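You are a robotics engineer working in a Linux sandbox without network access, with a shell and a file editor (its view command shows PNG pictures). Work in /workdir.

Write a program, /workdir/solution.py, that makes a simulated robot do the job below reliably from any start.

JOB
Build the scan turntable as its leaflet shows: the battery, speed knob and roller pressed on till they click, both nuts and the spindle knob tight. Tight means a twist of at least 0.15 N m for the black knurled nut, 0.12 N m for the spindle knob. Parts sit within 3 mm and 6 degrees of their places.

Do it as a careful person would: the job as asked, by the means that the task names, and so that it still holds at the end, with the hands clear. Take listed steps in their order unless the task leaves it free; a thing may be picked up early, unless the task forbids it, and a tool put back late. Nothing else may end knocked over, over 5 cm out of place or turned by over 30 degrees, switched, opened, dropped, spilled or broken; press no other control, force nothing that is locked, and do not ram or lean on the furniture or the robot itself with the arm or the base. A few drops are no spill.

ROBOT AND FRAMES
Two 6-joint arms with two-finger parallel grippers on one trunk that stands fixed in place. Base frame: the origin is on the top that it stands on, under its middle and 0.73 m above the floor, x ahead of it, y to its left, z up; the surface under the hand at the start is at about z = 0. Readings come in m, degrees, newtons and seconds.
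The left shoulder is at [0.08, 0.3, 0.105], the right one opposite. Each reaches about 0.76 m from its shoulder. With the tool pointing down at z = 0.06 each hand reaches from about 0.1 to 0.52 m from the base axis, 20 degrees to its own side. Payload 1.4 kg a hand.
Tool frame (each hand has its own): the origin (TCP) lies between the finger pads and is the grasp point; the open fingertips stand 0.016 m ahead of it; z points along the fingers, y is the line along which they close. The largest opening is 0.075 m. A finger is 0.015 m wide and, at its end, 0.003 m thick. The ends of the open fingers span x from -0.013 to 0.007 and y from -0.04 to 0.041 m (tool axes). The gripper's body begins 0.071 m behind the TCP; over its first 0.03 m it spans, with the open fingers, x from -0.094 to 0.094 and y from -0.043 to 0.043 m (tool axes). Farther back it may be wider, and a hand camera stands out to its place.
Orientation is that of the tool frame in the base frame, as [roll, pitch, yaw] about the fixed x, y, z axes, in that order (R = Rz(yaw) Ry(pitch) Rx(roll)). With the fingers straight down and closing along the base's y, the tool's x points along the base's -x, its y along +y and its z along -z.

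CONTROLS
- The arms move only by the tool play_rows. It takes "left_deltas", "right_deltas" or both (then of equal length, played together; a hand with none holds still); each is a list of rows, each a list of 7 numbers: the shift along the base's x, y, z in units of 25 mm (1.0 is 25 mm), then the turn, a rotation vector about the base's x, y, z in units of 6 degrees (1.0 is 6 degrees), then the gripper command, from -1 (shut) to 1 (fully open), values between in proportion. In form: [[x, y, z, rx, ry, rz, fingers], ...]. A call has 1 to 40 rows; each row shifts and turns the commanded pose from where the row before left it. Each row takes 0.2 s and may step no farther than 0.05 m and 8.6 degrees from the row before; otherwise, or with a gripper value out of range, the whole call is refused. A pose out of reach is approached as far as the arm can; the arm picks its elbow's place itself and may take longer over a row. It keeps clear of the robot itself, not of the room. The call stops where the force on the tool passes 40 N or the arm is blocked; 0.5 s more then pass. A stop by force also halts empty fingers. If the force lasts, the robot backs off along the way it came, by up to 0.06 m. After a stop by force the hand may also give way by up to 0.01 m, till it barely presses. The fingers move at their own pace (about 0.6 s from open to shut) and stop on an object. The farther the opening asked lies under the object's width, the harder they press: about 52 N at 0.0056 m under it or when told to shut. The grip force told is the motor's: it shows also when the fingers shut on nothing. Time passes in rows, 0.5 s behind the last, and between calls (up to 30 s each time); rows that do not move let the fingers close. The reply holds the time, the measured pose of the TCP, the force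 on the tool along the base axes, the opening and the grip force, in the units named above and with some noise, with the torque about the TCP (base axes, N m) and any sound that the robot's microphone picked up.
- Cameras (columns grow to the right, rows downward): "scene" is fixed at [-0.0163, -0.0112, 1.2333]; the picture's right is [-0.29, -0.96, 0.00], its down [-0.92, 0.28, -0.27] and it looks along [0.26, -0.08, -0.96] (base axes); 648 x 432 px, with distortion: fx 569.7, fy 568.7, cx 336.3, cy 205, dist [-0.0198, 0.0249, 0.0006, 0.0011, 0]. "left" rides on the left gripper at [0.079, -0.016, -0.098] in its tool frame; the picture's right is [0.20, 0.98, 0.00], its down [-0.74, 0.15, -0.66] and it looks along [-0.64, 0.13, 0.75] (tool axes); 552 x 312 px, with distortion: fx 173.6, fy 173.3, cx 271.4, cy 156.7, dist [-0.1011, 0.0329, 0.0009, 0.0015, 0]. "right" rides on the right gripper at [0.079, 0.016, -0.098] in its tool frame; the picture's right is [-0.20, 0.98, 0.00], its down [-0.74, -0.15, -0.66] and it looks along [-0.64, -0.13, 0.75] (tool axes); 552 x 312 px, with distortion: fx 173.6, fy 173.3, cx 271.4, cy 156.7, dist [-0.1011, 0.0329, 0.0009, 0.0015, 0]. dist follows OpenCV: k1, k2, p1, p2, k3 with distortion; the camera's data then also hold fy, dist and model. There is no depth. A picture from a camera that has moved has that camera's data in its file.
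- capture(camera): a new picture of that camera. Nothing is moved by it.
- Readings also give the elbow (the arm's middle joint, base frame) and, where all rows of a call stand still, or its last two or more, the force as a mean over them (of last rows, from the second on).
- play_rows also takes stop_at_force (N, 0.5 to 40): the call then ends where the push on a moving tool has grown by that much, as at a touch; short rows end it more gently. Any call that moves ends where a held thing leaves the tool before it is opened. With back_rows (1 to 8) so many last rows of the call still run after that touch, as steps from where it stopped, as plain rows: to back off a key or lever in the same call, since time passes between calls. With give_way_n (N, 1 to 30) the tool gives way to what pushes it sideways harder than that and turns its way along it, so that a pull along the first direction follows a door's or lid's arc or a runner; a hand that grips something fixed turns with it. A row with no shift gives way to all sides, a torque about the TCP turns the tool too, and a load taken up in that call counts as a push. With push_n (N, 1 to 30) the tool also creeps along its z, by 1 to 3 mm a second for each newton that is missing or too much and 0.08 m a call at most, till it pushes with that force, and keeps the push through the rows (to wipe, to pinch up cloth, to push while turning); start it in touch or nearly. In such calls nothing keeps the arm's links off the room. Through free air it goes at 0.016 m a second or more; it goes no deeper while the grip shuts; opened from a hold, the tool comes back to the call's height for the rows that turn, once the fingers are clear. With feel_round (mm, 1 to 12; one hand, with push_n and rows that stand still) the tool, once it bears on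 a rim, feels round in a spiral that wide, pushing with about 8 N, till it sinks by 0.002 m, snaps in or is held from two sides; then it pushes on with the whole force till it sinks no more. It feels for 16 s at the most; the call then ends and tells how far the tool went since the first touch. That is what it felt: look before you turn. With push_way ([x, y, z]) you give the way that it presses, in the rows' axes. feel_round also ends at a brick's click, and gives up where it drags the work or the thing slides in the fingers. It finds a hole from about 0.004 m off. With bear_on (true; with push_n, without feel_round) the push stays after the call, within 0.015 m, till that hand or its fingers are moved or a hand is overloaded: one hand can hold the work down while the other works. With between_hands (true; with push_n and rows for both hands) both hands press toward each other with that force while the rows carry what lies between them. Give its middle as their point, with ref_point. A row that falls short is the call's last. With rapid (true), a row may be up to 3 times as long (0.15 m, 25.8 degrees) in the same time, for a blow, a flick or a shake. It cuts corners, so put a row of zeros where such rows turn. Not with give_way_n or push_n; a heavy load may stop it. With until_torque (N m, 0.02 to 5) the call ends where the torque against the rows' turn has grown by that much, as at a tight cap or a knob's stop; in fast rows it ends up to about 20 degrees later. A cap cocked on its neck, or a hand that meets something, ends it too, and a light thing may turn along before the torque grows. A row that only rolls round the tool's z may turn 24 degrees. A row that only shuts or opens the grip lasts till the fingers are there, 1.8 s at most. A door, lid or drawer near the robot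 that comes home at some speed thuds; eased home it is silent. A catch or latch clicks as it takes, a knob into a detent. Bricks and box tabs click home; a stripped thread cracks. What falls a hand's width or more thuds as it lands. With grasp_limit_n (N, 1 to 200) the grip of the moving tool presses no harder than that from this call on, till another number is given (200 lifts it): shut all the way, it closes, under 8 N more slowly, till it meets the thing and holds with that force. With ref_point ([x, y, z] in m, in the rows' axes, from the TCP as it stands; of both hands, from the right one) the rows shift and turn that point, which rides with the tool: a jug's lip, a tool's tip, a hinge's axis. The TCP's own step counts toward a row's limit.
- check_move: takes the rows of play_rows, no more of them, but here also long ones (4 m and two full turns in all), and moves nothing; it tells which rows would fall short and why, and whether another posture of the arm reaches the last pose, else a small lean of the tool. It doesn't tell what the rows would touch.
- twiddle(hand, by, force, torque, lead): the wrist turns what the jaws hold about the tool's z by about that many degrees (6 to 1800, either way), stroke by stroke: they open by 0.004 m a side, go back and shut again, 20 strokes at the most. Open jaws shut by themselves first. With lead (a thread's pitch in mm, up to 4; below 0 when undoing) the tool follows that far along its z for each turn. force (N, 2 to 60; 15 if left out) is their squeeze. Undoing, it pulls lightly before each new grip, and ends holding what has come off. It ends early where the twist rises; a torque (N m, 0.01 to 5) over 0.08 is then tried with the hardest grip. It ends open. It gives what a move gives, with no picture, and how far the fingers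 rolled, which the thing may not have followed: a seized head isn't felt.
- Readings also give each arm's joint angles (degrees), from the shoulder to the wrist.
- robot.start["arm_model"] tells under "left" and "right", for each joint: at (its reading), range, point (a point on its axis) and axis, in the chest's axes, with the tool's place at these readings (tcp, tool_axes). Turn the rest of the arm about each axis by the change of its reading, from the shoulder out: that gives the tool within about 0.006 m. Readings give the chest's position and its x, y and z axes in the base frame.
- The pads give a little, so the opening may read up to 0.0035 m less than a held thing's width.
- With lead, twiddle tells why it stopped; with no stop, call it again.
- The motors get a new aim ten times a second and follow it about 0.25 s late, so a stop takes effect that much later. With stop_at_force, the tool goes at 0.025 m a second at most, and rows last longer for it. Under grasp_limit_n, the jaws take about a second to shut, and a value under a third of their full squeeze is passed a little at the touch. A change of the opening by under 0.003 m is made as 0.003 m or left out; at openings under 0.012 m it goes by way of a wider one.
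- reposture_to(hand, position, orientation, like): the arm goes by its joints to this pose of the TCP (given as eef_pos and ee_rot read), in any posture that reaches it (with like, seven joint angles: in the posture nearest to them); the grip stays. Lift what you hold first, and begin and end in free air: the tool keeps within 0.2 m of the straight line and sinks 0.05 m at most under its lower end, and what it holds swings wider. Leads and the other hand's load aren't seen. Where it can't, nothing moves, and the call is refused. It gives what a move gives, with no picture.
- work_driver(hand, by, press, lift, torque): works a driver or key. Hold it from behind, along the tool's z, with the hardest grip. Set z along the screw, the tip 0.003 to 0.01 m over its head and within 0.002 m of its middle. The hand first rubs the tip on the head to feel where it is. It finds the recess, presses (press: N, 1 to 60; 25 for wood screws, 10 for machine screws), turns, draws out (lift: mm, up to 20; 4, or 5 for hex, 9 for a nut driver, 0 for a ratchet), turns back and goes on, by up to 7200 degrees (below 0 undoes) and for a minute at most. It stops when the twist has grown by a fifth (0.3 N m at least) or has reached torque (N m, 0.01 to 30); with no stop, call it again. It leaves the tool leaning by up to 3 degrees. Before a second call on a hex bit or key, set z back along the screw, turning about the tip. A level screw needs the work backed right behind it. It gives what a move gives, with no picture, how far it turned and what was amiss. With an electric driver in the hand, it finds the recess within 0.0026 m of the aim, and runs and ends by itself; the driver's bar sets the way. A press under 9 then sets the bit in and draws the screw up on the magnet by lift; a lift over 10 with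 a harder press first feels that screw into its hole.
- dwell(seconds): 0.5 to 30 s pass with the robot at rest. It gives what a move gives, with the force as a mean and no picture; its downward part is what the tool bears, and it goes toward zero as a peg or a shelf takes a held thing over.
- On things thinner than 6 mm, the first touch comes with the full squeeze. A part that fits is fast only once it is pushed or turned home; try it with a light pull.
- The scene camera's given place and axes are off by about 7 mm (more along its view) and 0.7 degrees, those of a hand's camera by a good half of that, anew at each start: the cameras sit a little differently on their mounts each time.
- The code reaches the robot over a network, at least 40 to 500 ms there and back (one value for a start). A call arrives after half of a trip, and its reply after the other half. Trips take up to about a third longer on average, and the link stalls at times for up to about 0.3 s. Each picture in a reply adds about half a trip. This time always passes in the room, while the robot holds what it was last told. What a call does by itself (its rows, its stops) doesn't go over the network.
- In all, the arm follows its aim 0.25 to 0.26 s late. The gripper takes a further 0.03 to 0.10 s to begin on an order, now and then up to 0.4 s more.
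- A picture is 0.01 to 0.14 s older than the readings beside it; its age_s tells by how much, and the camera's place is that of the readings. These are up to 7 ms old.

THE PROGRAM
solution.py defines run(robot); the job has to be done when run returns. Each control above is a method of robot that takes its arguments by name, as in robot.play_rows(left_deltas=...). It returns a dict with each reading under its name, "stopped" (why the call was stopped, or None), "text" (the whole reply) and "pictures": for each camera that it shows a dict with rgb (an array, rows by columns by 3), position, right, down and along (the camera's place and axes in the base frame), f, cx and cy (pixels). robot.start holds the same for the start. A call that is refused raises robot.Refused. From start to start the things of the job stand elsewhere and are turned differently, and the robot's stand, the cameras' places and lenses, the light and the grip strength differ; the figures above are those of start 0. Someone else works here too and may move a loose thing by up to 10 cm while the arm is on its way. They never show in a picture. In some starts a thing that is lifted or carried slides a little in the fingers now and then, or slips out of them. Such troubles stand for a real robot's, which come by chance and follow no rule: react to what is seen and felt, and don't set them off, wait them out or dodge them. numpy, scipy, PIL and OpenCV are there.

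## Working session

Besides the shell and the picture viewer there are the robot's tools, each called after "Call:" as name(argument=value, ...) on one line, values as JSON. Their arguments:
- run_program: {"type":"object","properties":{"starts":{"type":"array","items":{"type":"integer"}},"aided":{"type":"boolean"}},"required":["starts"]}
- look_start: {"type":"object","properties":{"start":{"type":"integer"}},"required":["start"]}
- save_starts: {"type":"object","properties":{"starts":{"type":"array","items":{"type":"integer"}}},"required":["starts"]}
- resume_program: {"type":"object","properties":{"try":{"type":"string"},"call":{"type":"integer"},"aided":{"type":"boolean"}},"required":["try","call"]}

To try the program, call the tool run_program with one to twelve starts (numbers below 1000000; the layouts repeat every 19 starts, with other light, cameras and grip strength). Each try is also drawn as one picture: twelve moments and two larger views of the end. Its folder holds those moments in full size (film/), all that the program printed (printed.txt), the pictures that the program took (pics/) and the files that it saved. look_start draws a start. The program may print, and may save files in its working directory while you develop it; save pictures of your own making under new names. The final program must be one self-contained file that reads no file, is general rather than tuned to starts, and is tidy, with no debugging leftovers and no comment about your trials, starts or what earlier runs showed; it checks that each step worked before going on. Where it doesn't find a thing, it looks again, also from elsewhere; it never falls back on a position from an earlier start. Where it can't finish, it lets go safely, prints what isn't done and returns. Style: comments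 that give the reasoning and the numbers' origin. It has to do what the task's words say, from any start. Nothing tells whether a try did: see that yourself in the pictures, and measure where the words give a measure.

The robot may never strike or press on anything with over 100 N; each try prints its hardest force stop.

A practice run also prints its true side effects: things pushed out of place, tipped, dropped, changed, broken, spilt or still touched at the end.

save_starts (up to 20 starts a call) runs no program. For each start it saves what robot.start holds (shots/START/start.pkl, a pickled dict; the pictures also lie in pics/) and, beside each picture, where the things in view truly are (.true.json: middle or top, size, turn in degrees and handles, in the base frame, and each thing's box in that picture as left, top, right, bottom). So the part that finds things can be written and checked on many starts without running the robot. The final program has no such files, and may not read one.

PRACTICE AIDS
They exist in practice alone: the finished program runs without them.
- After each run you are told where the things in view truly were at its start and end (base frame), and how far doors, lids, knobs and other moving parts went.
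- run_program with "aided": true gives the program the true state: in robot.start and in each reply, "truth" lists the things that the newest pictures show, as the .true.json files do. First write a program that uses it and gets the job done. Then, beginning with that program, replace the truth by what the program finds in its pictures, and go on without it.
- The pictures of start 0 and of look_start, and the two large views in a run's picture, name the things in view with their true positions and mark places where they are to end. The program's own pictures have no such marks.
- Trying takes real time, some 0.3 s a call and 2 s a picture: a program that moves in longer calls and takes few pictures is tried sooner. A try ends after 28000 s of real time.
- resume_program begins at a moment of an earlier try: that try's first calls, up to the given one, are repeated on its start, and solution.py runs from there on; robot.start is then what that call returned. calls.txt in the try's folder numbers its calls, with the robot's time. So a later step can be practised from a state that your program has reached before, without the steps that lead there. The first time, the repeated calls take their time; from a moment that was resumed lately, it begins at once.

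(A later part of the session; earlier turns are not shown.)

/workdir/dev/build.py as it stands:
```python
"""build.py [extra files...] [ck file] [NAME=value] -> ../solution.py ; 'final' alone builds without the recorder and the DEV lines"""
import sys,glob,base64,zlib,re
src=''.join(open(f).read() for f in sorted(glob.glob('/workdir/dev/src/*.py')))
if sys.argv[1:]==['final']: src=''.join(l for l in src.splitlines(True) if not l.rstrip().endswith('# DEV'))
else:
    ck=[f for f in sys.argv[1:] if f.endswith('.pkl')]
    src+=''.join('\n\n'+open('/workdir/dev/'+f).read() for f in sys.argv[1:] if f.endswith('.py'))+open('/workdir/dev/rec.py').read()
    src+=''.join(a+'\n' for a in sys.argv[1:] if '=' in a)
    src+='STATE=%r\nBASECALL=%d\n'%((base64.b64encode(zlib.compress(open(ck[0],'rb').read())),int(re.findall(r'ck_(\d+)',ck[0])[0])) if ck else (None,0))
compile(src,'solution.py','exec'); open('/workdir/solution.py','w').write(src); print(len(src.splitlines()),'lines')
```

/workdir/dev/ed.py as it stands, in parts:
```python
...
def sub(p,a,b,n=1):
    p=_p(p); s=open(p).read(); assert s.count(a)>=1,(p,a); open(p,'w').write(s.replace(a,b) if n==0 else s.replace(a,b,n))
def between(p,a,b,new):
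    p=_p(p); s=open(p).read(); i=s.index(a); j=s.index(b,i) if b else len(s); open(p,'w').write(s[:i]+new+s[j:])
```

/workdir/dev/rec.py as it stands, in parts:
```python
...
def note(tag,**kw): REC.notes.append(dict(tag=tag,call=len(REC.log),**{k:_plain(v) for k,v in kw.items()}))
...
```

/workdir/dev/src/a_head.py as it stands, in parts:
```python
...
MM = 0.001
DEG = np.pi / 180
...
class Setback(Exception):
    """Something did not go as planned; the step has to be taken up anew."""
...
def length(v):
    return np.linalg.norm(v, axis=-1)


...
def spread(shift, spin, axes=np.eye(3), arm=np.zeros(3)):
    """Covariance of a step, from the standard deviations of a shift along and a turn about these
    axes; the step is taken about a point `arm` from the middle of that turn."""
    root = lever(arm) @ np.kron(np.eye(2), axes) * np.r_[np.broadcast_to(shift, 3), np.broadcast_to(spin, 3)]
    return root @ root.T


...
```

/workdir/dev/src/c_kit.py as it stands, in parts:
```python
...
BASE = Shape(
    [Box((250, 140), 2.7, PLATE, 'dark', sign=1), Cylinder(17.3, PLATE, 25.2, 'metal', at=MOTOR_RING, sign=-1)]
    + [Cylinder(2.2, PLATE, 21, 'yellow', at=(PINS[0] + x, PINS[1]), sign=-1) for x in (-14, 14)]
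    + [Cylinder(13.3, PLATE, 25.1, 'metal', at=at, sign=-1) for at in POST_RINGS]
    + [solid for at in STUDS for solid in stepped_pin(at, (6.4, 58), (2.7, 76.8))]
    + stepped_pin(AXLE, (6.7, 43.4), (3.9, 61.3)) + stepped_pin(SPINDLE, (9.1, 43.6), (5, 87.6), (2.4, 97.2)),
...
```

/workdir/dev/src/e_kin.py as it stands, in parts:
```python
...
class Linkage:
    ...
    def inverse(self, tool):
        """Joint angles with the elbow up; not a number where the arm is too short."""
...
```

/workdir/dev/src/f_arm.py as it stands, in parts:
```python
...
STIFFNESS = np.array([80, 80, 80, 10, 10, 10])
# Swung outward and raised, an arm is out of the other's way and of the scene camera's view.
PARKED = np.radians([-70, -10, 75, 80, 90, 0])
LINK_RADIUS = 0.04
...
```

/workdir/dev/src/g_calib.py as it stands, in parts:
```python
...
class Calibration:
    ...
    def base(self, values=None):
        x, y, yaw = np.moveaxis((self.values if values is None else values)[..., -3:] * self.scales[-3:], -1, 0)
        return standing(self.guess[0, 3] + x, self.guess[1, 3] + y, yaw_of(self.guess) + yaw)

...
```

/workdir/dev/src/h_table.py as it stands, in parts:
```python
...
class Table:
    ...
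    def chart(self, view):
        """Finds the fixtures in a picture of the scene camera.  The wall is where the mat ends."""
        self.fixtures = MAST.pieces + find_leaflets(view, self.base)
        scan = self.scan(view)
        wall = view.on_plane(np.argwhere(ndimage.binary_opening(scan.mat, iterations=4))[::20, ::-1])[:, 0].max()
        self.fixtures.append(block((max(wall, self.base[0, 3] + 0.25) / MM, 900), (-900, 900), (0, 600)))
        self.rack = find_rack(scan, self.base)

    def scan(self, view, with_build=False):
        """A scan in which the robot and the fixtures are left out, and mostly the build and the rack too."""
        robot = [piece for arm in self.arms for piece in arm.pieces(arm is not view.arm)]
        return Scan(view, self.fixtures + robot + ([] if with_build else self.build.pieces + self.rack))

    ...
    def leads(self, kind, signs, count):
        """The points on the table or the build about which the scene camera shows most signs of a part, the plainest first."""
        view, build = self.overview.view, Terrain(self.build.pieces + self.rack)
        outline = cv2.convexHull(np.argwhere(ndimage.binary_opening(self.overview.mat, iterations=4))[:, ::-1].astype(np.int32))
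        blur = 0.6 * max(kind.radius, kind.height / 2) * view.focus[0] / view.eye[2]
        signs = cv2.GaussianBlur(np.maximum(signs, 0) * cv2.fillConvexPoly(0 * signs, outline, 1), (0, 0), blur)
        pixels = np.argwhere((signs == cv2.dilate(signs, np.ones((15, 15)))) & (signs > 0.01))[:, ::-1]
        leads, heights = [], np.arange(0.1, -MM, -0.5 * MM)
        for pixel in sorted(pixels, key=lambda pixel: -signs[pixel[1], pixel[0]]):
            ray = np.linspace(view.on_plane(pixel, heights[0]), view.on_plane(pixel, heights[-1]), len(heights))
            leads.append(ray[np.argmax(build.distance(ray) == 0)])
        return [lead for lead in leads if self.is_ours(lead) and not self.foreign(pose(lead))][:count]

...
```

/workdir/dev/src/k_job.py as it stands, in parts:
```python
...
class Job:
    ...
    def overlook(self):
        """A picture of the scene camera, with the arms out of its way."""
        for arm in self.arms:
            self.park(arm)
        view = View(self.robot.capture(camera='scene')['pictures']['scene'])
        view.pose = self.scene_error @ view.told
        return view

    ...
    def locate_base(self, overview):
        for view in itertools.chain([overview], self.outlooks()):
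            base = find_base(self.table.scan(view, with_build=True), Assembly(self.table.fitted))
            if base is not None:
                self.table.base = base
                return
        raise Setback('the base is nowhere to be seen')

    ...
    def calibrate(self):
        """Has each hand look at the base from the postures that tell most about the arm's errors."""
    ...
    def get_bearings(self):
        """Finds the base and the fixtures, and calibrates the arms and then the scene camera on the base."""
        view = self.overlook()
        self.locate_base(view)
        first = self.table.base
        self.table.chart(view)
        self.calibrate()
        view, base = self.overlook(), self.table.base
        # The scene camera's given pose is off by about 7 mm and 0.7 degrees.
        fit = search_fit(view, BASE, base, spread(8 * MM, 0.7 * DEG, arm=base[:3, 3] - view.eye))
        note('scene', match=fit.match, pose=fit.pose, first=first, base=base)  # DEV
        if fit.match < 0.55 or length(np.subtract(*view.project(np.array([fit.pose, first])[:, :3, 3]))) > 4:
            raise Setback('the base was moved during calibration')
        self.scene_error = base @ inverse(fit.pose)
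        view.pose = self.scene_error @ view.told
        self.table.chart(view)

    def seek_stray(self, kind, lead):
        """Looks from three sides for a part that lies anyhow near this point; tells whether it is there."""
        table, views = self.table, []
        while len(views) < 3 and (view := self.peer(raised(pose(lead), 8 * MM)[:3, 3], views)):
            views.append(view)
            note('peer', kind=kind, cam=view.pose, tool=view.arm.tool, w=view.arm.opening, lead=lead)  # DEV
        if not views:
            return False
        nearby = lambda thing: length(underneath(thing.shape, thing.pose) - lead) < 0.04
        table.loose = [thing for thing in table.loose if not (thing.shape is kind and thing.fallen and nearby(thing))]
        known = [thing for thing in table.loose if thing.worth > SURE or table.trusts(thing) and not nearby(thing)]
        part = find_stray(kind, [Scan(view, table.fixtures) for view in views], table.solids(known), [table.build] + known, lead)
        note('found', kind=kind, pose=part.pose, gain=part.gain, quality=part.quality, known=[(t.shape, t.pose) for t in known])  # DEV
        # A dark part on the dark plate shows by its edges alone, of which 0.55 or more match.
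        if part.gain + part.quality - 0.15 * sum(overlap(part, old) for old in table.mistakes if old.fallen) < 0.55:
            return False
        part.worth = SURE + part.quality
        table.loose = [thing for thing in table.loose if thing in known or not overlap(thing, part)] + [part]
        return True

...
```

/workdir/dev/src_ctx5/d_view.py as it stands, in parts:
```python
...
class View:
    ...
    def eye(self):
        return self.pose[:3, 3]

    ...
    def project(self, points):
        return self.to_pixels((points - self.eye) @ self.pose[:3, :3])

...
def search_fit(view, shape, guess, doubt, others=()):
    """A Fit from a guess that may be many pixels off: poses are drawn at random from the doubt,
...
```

View /workdir/v/a.png

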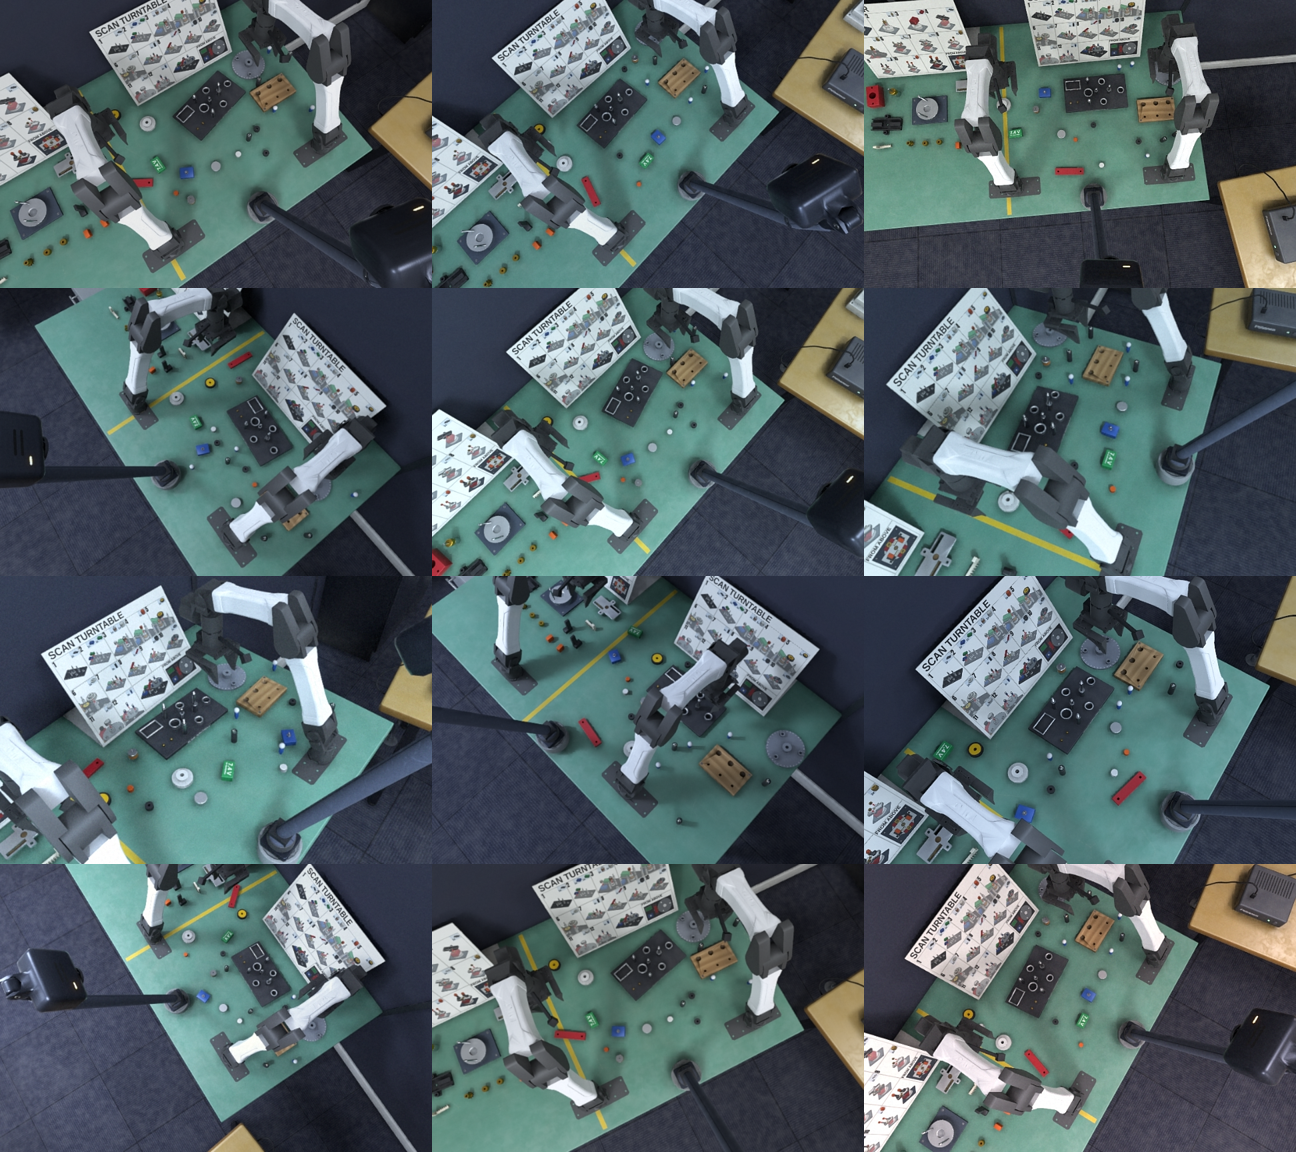

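```bash
cd /workdir/dev; cp -r src src_bak15; cat > /tmp/x.py <<'E'
from ed import *
sub('f_arm','''# Swung outward and raised, an arm is out of the other's way and of the scene camera's view.
PARKED = np.radians([-70, -10, 75, 80, 90, 0])''','''# Leaning outward and back, with the fingers 0.22 m up, an arm is out of the other's way, and hides
# little of the table even from a scene camera far to its side.
PARKED = np.radians([-115, 20, 55, 80, 90, 0])''')
between('k_job','''        view = self.overlook()
        self.locate_base(view)
        first =''','''    def seek_stray''','''        table, first = self.table, self.overlook()
        self.locate_base(first)
        table.chart(first)
        self.calibrate()
        view = self.overlook()
        # The scene camera's given pose is off by about 7 mm and 0.7 degrees.
        doubt = spread(8 * MM, 0.7 * DEG, arm=table.base[:3, 3] - view.eye)
        before, after = (search_fit(table.scan(v, with_build=True).view, BASE, table.base, doubt) for v in (first, view))
        note('scene', match=after.match, m0=before.match, pose=after.pose, first=before.pose, base=table.base)  # DEV
        if max(before.match, after.match) > 0.55:
            shift = length(np.subtract(*view.project(np.array([before.pose, after.pose])[:, :3, 3])))
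            if min(before.match, after.match) < 0.4 or shift > 4:
                raise Setback('the base was moved during calibration')
            self.scene_error = table.base @ inverse(after.pose)
            view.pose = self.scene_error @ view.told
        table.chart(view)

''')
sub('h_table',"* view.focus[0] / view.eye[2]","* view.focus[0] / length(view.eye - self.base[:3, 3])")
E
cat ed.py; PYTHONPATH=. python /tmp/x.py; sed -n 104,126p src/k_job.py; grep -n "eye\[2\]" src/*; cat y1.py; sed -n 60,263p src/e_scan.py
```

```text
import glob
def _p(p): return '/workdir/dev/'+(p if p.endswith('.py') else 'src/'+p+'.py')
def sub(p,a,b,n=1):
    p=_p(p); s=open(p).read(); assert s.count(a)>=1,(p,a); open(p,'w').write(s.replace(a,b) if n==0 else s.replace(a,b,n))
def between(p,a,b,new):
    p=_p(p); s=open(p).read(); i=s.index(a); j=s.index(b,i) if b else len(s); open(p,'w').write(s[:i]+new+s[j:])
                raise Setback(f'the {arm.side} hand does not recognise the base')

    def get_bearings(self):
        """Finds the base and the fixtures, and calibrates the arms and then the scene camera on the base."""
        table, first = self.table, self.overlook()
        self.locate_base(first)
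        table.chart(first)
        self.calibrate()
        view = self.overlook()
        # The scene camera's given pose is off by about 7 mm and 0.7 degrees.
        doubt = spread(8 * MM, 0.7 * DEG, arm=table.base[:3, 3] - view.eye)
        before, after = (search_fit(table.scan(v, with_build=True).view, BASE, table.base, doubt) for v in (first, view))
        note('scene', match=after.match, m0=before.match, pose=after.pose, first=before.pose, base=table.base)  # DEV
        if max(before.match, after.match) > 0.55:
            shift = length(np.subtract(*view.project(np.array([before.pose, after.pose])[:, :3, 3])))
            if min(before.match, after.match) < 0.4 or shift > 4:
                raise Setback('the base was moved during calibration')
            self.scene_error = table.base @ inverse(after.pose)
            view.pose = self.scene_error @ view.told
        table.chart(view)

    def seek_stray(self, kind, lead):
        """Looks from three sides for a part that lies anyhow near this point; tells whether it is there."""
src/d_view.py:51:        points = self.eye + rays * ((z - self.eye[2]) / np.minimum(rays[:, 2:], -1e-3))
TNAME={'speed controller':CONTROLLER,'battery pack':BATTERY,'can motor':MOTOR,'speed knob':SPEED_KNOB,'drive roller':ROLLER,'idler wheel':IDLER,'drum wheel':DRUM,'ball post':POST,'motor bridge':BRIDGE,'black knurled nut':NUT,'scan platter':PLATTER,'spindle knob':SPINDLE_KNOB,'marker peg':PEG}
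class DevJob(Job):
    """checkpoints, and a line of print for each step"""
    def work(s,step):
        checkpoint(s); n=len(REC.notes); c=len(REC.log)
        try: s.persist(lambda setbacks: s.advance(step, setbacks), TRIES)
        finally: print(summary(step,REC.notes[n:],len(REC.log)-c,c+BASECALL),end='; ')
    def run(s):
        if not STATE: s.prepare()
        try:
            for step in STEPS[s.done:LAST]: s.work(step); s.done+=1
        except Setback: print('GAVE UP'); return
        checkpoint(s); s.overlook()
def summary(step,N,calls,c):
    g=lambda t:[n for n in N if n['tag']==t]; o='%d %s %s p%d'%(c,step.kind.name[-4:],''.join(n['arm'][0] for n in g('move')),sum(n['depth']<step.rim for n in g('peck')))
    if g('sink') and g('sink')[-1]['rocks']: o+=' r%d'%g('sink')[-1]['rocks']
    if g('stroke'): o+=' s%d T%.2f'%(len(g('stroke')),g('stroke')[-1]['T'])
    if g('square'): o+=' q'+','.join('%.1f'%np.degrees(i['off']) for i in g('square'))
    if g('inspect'): o+=' m'+','.join('%.0f'%(i['match']*100) for i in g('inspect'))
    return o
LAST=99; TRIES=4; RESYNC=0
def run(robot):
    s=restore() if STATE else DevJob(robot); s.robot=robot
    for a in s.arms: a.robot=robot
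    if RESYNC:
        for a in s.arms:
            a.read(robot.start); a.take_stand(); P=a.motors.forward(a.joints)
            a.read(robot.reposture_to(hand=a.side,position=P[:3,3].tolist(),orientation=Rotation.from_matrix(P[:3,:3]).as_euler('xyz',degrees=True).tolist(),like=np.insert(np.degrees(a.joints),2,0).tolist())); a.take_stand(); a.command=P
    s.run()
        # Shadows only darken the mat; glare brightens it and washes out its colour.
        light, red, blue = cv2.split(cv2.GaussianBlur(self.tones, (0, 0), 0.8))
        yellow = (blue < -0.5) & (np.abs(red - 0.3) < 0.35) & (light > -0.38)
        self.open = np.float32((view.blind == 0) & ~self.yellow_line(yellow))
        self.mat = self.open * ((np.abs(blue) < 0.11) & (red > -0.17) & (light > -0.7)
                                & (red < np.interp(light, [-0.7, 0, 0.4], [0.06, 0.11, 0.23])))
        pure = self.open * ~grown(self.mat == 0, 1)
        self.backdrop = (cv2.GaussianBlur(self.tones * pure[..., None], (0, 0), 6)
                         / (cv2.GaussianBlur(pure, (0, 0), 6)[..., None] + 0.01))
        self.excess = (self.tones - self.backdrop) * TONE_WEIGHTS * self.open[..., None]

    def yellow_line(self, yellow):
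        """The pixels of the line on the mat.  The idler's hub is yellow too, but only 35 mm wide."""
        labels = ndimage.label(yellow)[0]
        corners = [[[across.start, down.start], [across.stop, down.stop]] for down, across in ndimage.find_objects(labels)]
        long = [label for label, ends in enumerate(corners, 1) if length(np.subtract(*self.view.on_plane(ends))) > 0.08]
        return grown(np.isin(labels, long), 2)

    def draw(self, shape, place):
        """A patch with the thing's tones times their cover, the cover, and the patch's corner."""
        faces = []
        for solid, piece in zip(shape.solids, Thing(shape, place).pieces):
            # Of a ball, or of a solid that does not stand level, most of what shows faces up.
            level, tone = abs(place[2, 2]) > 0.9 and not isinstance(solid, Ball), np.array(TONES[solid.colour])
            top = [(piece[piece[:, 2] > piece[:, 2].max() - MM], tone)]
            faces.append([(piece, tone + SHADE * level)] + top * int(level))
        faces = sum(sorted(faces, key=lambda solid: -length(solid[0][0].mean(0) - self.view.eye)), [])
        faces += [(carry(place, points), TONES[colour]) for points, colour in shape.patches if place[2, 2] > 0.9]
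        pixels = self.view.project(np.vstack([points for points, _ in faces]))
        low = np.floor(pixels.min(0)).astype(int) - self.BORDER
        size = np.minimum(np.ceil(pixels.max(0)).astype(int) + self.BORDER + 1 - low, self.view.size)
        fine = 3 if size.max() < 50 else 1
        patch = np.zeros((*size[::-1] * fine, 4), np.float32)
        outlines = np.split(((pixels - low + 0.5) * fine).astype(np.int32), np.cumsum([len(points) for points, _ in faces]))
        for outline, (_, tone) in zip(outlines, faces):
            cv2.fillConvexPoly(patch, cv2.convexHull(outline), (*tone, 1))
        patch = cv2.GaussianBlur(cv2.resize(patch, size, interpolation=cv2.INTER_AREA), (0, 0), 0.7)
        return patch[..., :3], patch[..., 3], low

    @staticmethod
    def window(image, low, high):
        """Part of an image; it is zero beyond the image's edges."""
        return cv2.warpAffine(image, np.float32([[1, 0, -low[0]], [0, 1, -low[1]]]), high - low, flags=cv2.INTER_NEAREST)

    def is_bare(self, thing, share=0.65):
        """Whether the picture shows the mat where this thing would be."""
        _, cover, low = self.draw(thing.shape, thing.pose)
        return (self.window(self.mat, low, low + cover.shape[::-1]) * cover).sum() > share * cover.sum()

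    def lacks(self, thing):
        """Whether a thing is gone.  Glare may give it the mat's tone, but leaves its edges."""
        return self.is_bare(thing) and Fit(self.view, thing.shape, thing.pose, spread(1.5 * MM, 1 * DEG)).match < 0.5

    def match(self, shape, place, reach, count=1):
        """The best sightings of a thing within `reach` pixels of this place."""
        tones, cover, low = self.draw(shape, place)
        high = low + cover.shape[::-1]
        excess, visible, mat = (self.window(image, low - reach, high + reach) for image in (self.excess, self.open, self.mat))
        expected = (tones - cover[..., None] * self.window(self.backdrop, low, high).mean((0, 1))) * TONE_WEIGHTS
        power, body = (expected * expected).sum(2), cover > 0.1
        rim = grown(body, 3) & ~grown(body, 1)
        total = lambda image, kernel: cv2.matchTemplate(image, kernel.astype(np.float32), cv2.TM_CCORR)
        gain = 2 * total(excess, expected) - total(visible, power)
        quality = (gain / np.maximum(total((excess * excess).sum(2), body), 0.6 * power.sum() + 1e-3)
                   * np.minimum(1, total(mat, rim) / np.maximum(0.85 * total(visible, rim), 0.5 * rim.sum() + 1)))
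        score = np.maximum(gain, 0) * quality
        rows, columns = np.nonzero(score == cv2.dilate(score, np.ones((7, 7))))
        best = np.argsort(-quality[rows, columns])[:count]
        middle = carry(place, shape.middle[None])
        moved = self.view.on_plane(self.view.project(middle) + np.c_[columns[best], rows[best]] - reach, middle[0, 2])
        return [Sighting(shape, shifted(place, shift), gain[at], quality[at])
                for shift, at in zip(moved - middle, zip(rows[best], columns[best]))]

    def search(self, shape, postures, wanted, tile=64, least=0.45):
        """Sightings of a shape in any of these postures, wherever `wanted` holds for its middle.
        Within a tile of the picture a thing looks much the same, wherever it is."""
        found = []
        for corner in itertools.product(*(range(0, size, tile) for size in self.view.size)):
            corners = corner + tile * np.array([[0.5, 0.5], [0, 0], [0, 1], [1, 0], [1, 1]])
            spots = self.view.on_plane(corners, carry(postures[0], shape.middle[None])[0, 2])
            if wanted(spots).any() and self.window(self.open - self.mat, *corners[1::3].astype(int)).sum() > 8:
                for posture in postures:
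                    for seen in self.match(shape, shifted(posture, spots[0] * [1, 1, 0]), tile // 2 + 2, 3):
                        if seen.quality > least - 0.2 and wanted(seen.pose[:3, 3]):
                            found += self.match(shape, seen.pose, 3)
        return [seen for seen in found if seen.quality > least]

    def evidence(self, colours, solids):
        """For each pixel, from -1 to 1, how much better one of these colours explains it than the mat does,
        with these solids (convex pieces and their colours) on it.  A face may be lit or in the shade."""
        expected = np.array([self.backdrop] * 2)
        for piece, colour in sorted(solids, key=lambda solid: solid[0][:, 2].max()):
            for image, look in zip(expected, (colour, colour.replace('metal', 'dark'))):  # Metal mirrors the plate.
                cv2.fillConvexPoly(image, cv2.convexHull(self.view.project(piece).round().astype(np.int32)), TONES[look])
        misfit = lambda tones: length(np.maximum(np.abs(self.tones - tones - SHADE / 2) - np.abs(SHADE) / 2, 0) * TONE_WEIGHTS)
        behind, own = (1 - self.mat) * misfit(expected).min(0), np.min([misfit(TONES[colour]) for colour in colours], 0)
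        return cv2.GaussianBlur(np.float32(self.open * (behind - own) / np.maximum(behind + own, 0.3)), (0, 0), 0.7)

    def news(self, earlier):
        """For each pixel, how plainly something has turned up there since an earlier scan by the same camera."""
        change = cv2.GaussianBlur((self.tones - earlier.tones) * TONE_WEIGHTS, (0, 0), 1)
        return np.float32(length(change) * (self.open - self.mat) * earlier.open)

    def strangers(self, things):
        """Blocks over the patches that are neither mat, nor the yellow line, nor one of these things.
        Larger patches than the platter's are floor or wall."""
        labels = ndimage.label(ndimage.binary_opening((self.open > self.mat) & (self.tones[..., 2] > -0.4), np.ones((3, 3))))[0]
        for thing in things:
            pixels = np.clip(self.view.project(np.vstack(thing.pieces)), 0, self.view.size - 1).astype(int)
            labels[np.isin(labels, labels[pixels[:, 1], pixels[:, 0]])] = 0
        patches = [np.argwhere(labels == label)[:, ::-1] for label in np.unique(labels)[1:]]
        return [self.view.on_plane(pixels, 10 * MM) + 15 * MM * UP for pixels in patches if 20 < len(pixels) < 4000]


def overlap(a, b):
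    """Whether two things on the table would take up the same room."""
    ends = [np.vstack(thing.pieces)[:, :2].astype(np.float32) / MM for thing in (a, b)]
    return cv2.intersectConvexConvex(*map(cv2.convexHull, ends))[0] > 20


def likeliest(sightings):
    """The best sightings that can all be true at once."""
    kept = []
    for seen in sorted(sightings, key=lambda seen: -seen.gain * seen.quality):
        if not any(overlap(seen, other) for other in kept):
            kept.append(seen)
    return kept


def skin(kind, count=240):
    """For each solid of a part: evenly strewn points on its outside, their normals, and its colours."""
    hulls = [ConvexHull(piece) for piece in kind.pieces]
    for solid, hull in zip(kind.solids, hulls):
        corners = hull.points[hull.simplices]
        areas = length(np.cross(corners[:, 1] - corners[:, 0], corners[:, 2] - corners[:, 0]))
        faces = np.searchsorted(np.cumsum(areas), np.arange(0, areas.sum(), 2 * sum(h.area for h in hulls) / count))
        points, normals = (RANDOM.dirichlet([1, 1, 1], len(faces))[..., None] * corners[faces]).sum(1), hull.equations[faces, :3]
        outside = ~np.any([other.hides(points, 1 * MM * normals + 1e-9) for other in kind.solids], 0)
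        prints = [colour for _, colour in kind.patches if colour != 'hole']
        yield points[outside], normals[outside], [solid.colour] + prints


def is_reversed(kind, place, scans):
    """Whether these scans show a part's mark on the other end than it has in this pose.  Over the middle of
    a plain end the log brightness varies by under 0.03, over a marked one by over 0.07."""
    middle = 0.45 * np.ptp(kind.hull, axis=0) / 2 * (np.argwhere(np.ones((9, 9, 1))) / 4 - [1, 1, 0])
    votes = 0.0
    for scan, (end, height) in itertools.product(scans, kind.ends.items()):
        points = carry(place, middle + height * UP)
        pixels, facing = scan.view.project(points), end * unit(scan.view.eye - points[0]) @ place[:3, 2]
        if facing > 0.25 and scan.view.shows(pixels).all():
            note('end', end=end, facing=facing, std=sample(scan.tones[..., 0], pixels).std())  # DEV
            votes += end * kind.marked * facing ** 2 * np.clip(sample(scan.tones[..., 0], pixels).std() - 0.05, -0.03, 0.03)
    return votes < 0


def find_stray(kind, scans, solids, others, near):
    """A part that lies anyhow within some 2 cm of a point on the table or the build, from pictures of it
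    from several sides.  Random poses are bred toward those that cover most of its colours in all of them
    and stay out of the known solids, and then also toward those whose edges fit."""
    parts, terrain = list(skin(kind)), Terrain([piece for piece, _ in solids])
    outside = np.vstack([points for points, _, _ in parts])
    maps = [(scan.view, points, normals, scan.evidence(colours, solids))
            for points, normals, colours in parts if 'mirror' not in colours for scan in scans]

    def cover(places):
        total = 0
        for view, points, normals, image in maps:
            facing = np.maximum(unit(carry(inverse(places), view.eye[None])) @ normals.T, 0)[:, 0]
            total += (facing * sample(image, view.project(carry(places, points)))).sum(1)
        sunk = terrain.distance(carry(places, outside[::3]) + 3 * MM * UP) == 0
        return 4 * total / len(outside) / len(scans) - sunk.mean(1)  # A body's mean outline is a quarter of its skin.

    def breed(posture, sway):
        places = posture[None]
        width = np.array([0.012, 0.012, (0.012 + near[2] / 3) * sway, 15 * DEG * sway, 15 * DEG * sway, 20 * DEG])
        for count, blur in (400, 0), (100, 0), (60, 0), (100, 2), (100, 1.5), (60, 1.2), (60, 1):
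            steps = width * RANDOM.normal(size=(count, 6))
            places = np.vstack([places, nudged(RANDOM.choice(places, count) @ pose(kind.middle), steps) @ pose(-kind.middle)])
            worth = cover(places)
            if blur:
                worth += 1.5 * np.mean([edge_scores(scan.view, kind, places[0], places, others, blur) for scan in scans], 0)
            places, width = places[np.argsort(-worth)[:4]], np.minimum(width, [8 * MM] * 3 + [30 * DEG] * 3) * 0.72
        return worth.max() - 0.1 * sway - (lean_of(places[0]) > 135 * DEG), places[0], sway

    # Each family starts with another posture and heading.  Most parts rest level, on the mat or on the plate.
    heights = {0, PLATE * MM, near[2]} if terrain.distance(near) < 0.03 else {0}
    postures = [(raised(rest, height), 0.1) for rest in kind.rests for height in heights]
    postures += [(raised(kind.resting(yaw, lean), near[2] / 2 + 5 * MM), 1) for yaw in kind.sides for lean in (20, 60, 110)]
    families = [breed(standing(*near[:2], heading * DEG) @ posture, sway) for posture, sway in postures for heading in range(0, 360, 45)]
    options = []
    for worth, place, sway in sorted(families, key=lambda family: -family[0])[:4]:
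        doubt = spread(1.5 * MM, np.array([4 * sway, 4 * sway, 4]) * DEG, arm=-place[:3, :3] @ kind.middle)
        matches = []
        for scan in scans:
            fit = Fit(scan.view, kind, place, doubt, others)
            place, doubt, matches = fit.pose, fit.doubt + spread(0.7 * MM, 0.5 * DEG), matches + [fit.match]
        options.append((worth + np.mean(matches), Sighting(kind, place, cover(place[None])[0], np.mean(matches))))
        options[-1][1].doubt = doubt
    part = max(options, key=lambda option: option[0])[1]
    if is_reversed(kind, part.pose, scans):
        part.upside_down = lean_of(part.pose) < 45 * DEG
        part.pose = part.pose if part.upside_down else part.pose @ kind.flip
    return part
```

```bash
cd /workdir/dev; python build.py y1.py TRIES=8; timeout 300 python mock.py 64 3 2>&1 | tail -12
```

```text
2648 lines
== start 64
54 ller l p2 m90; 80 tery l p3; 105 otor r p2 m90; 129 knob l p2; 154 ller r p2; 179 dler l p2 m90; 203 drum l p2 m90; 228 post r p2 m90; 252 post r p2 m90; [289 0] route lacks 4
276 post r p2 m90; 300 idge l p2 m90; 324 nut r p3 s18 T0.55; 451 nut r p3 s20 T0.55; 590 tter r p2 m90; [627 0] route lacks 4
615 knob l p3 s28 T0.55; [805 0] route lacks 3
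805  peg r p2 q0.0 m90; 831  peg r p2 q0.0 m90; 857  peg r p2 q0.0 m90; wall 18 calls 885 sim 0
== start 3
54 ller l p2 m90; 81 tery l p3; 106 otor r p2 m90; 130 knob l p2; 156 ller r p2; 181 dler l p2 m90; 205 drum r p2 m90; 233 post r p2 m90; 257 post r p2 m90; 281 post r p2 m90; 305 idge l p2 m90; 329 nut r p3 s18 T0.55; 456 nut r p3 s18 T0.55; 583 tter r p2 m90; 608 knob r p3 s18 T0.55; 735  peg r p2 q-0.0 m90; 761  peg r p2 q-0.0 m90; 787  peg r p2 q-0.0 m90; wall 15 calls 815 sim 0
```

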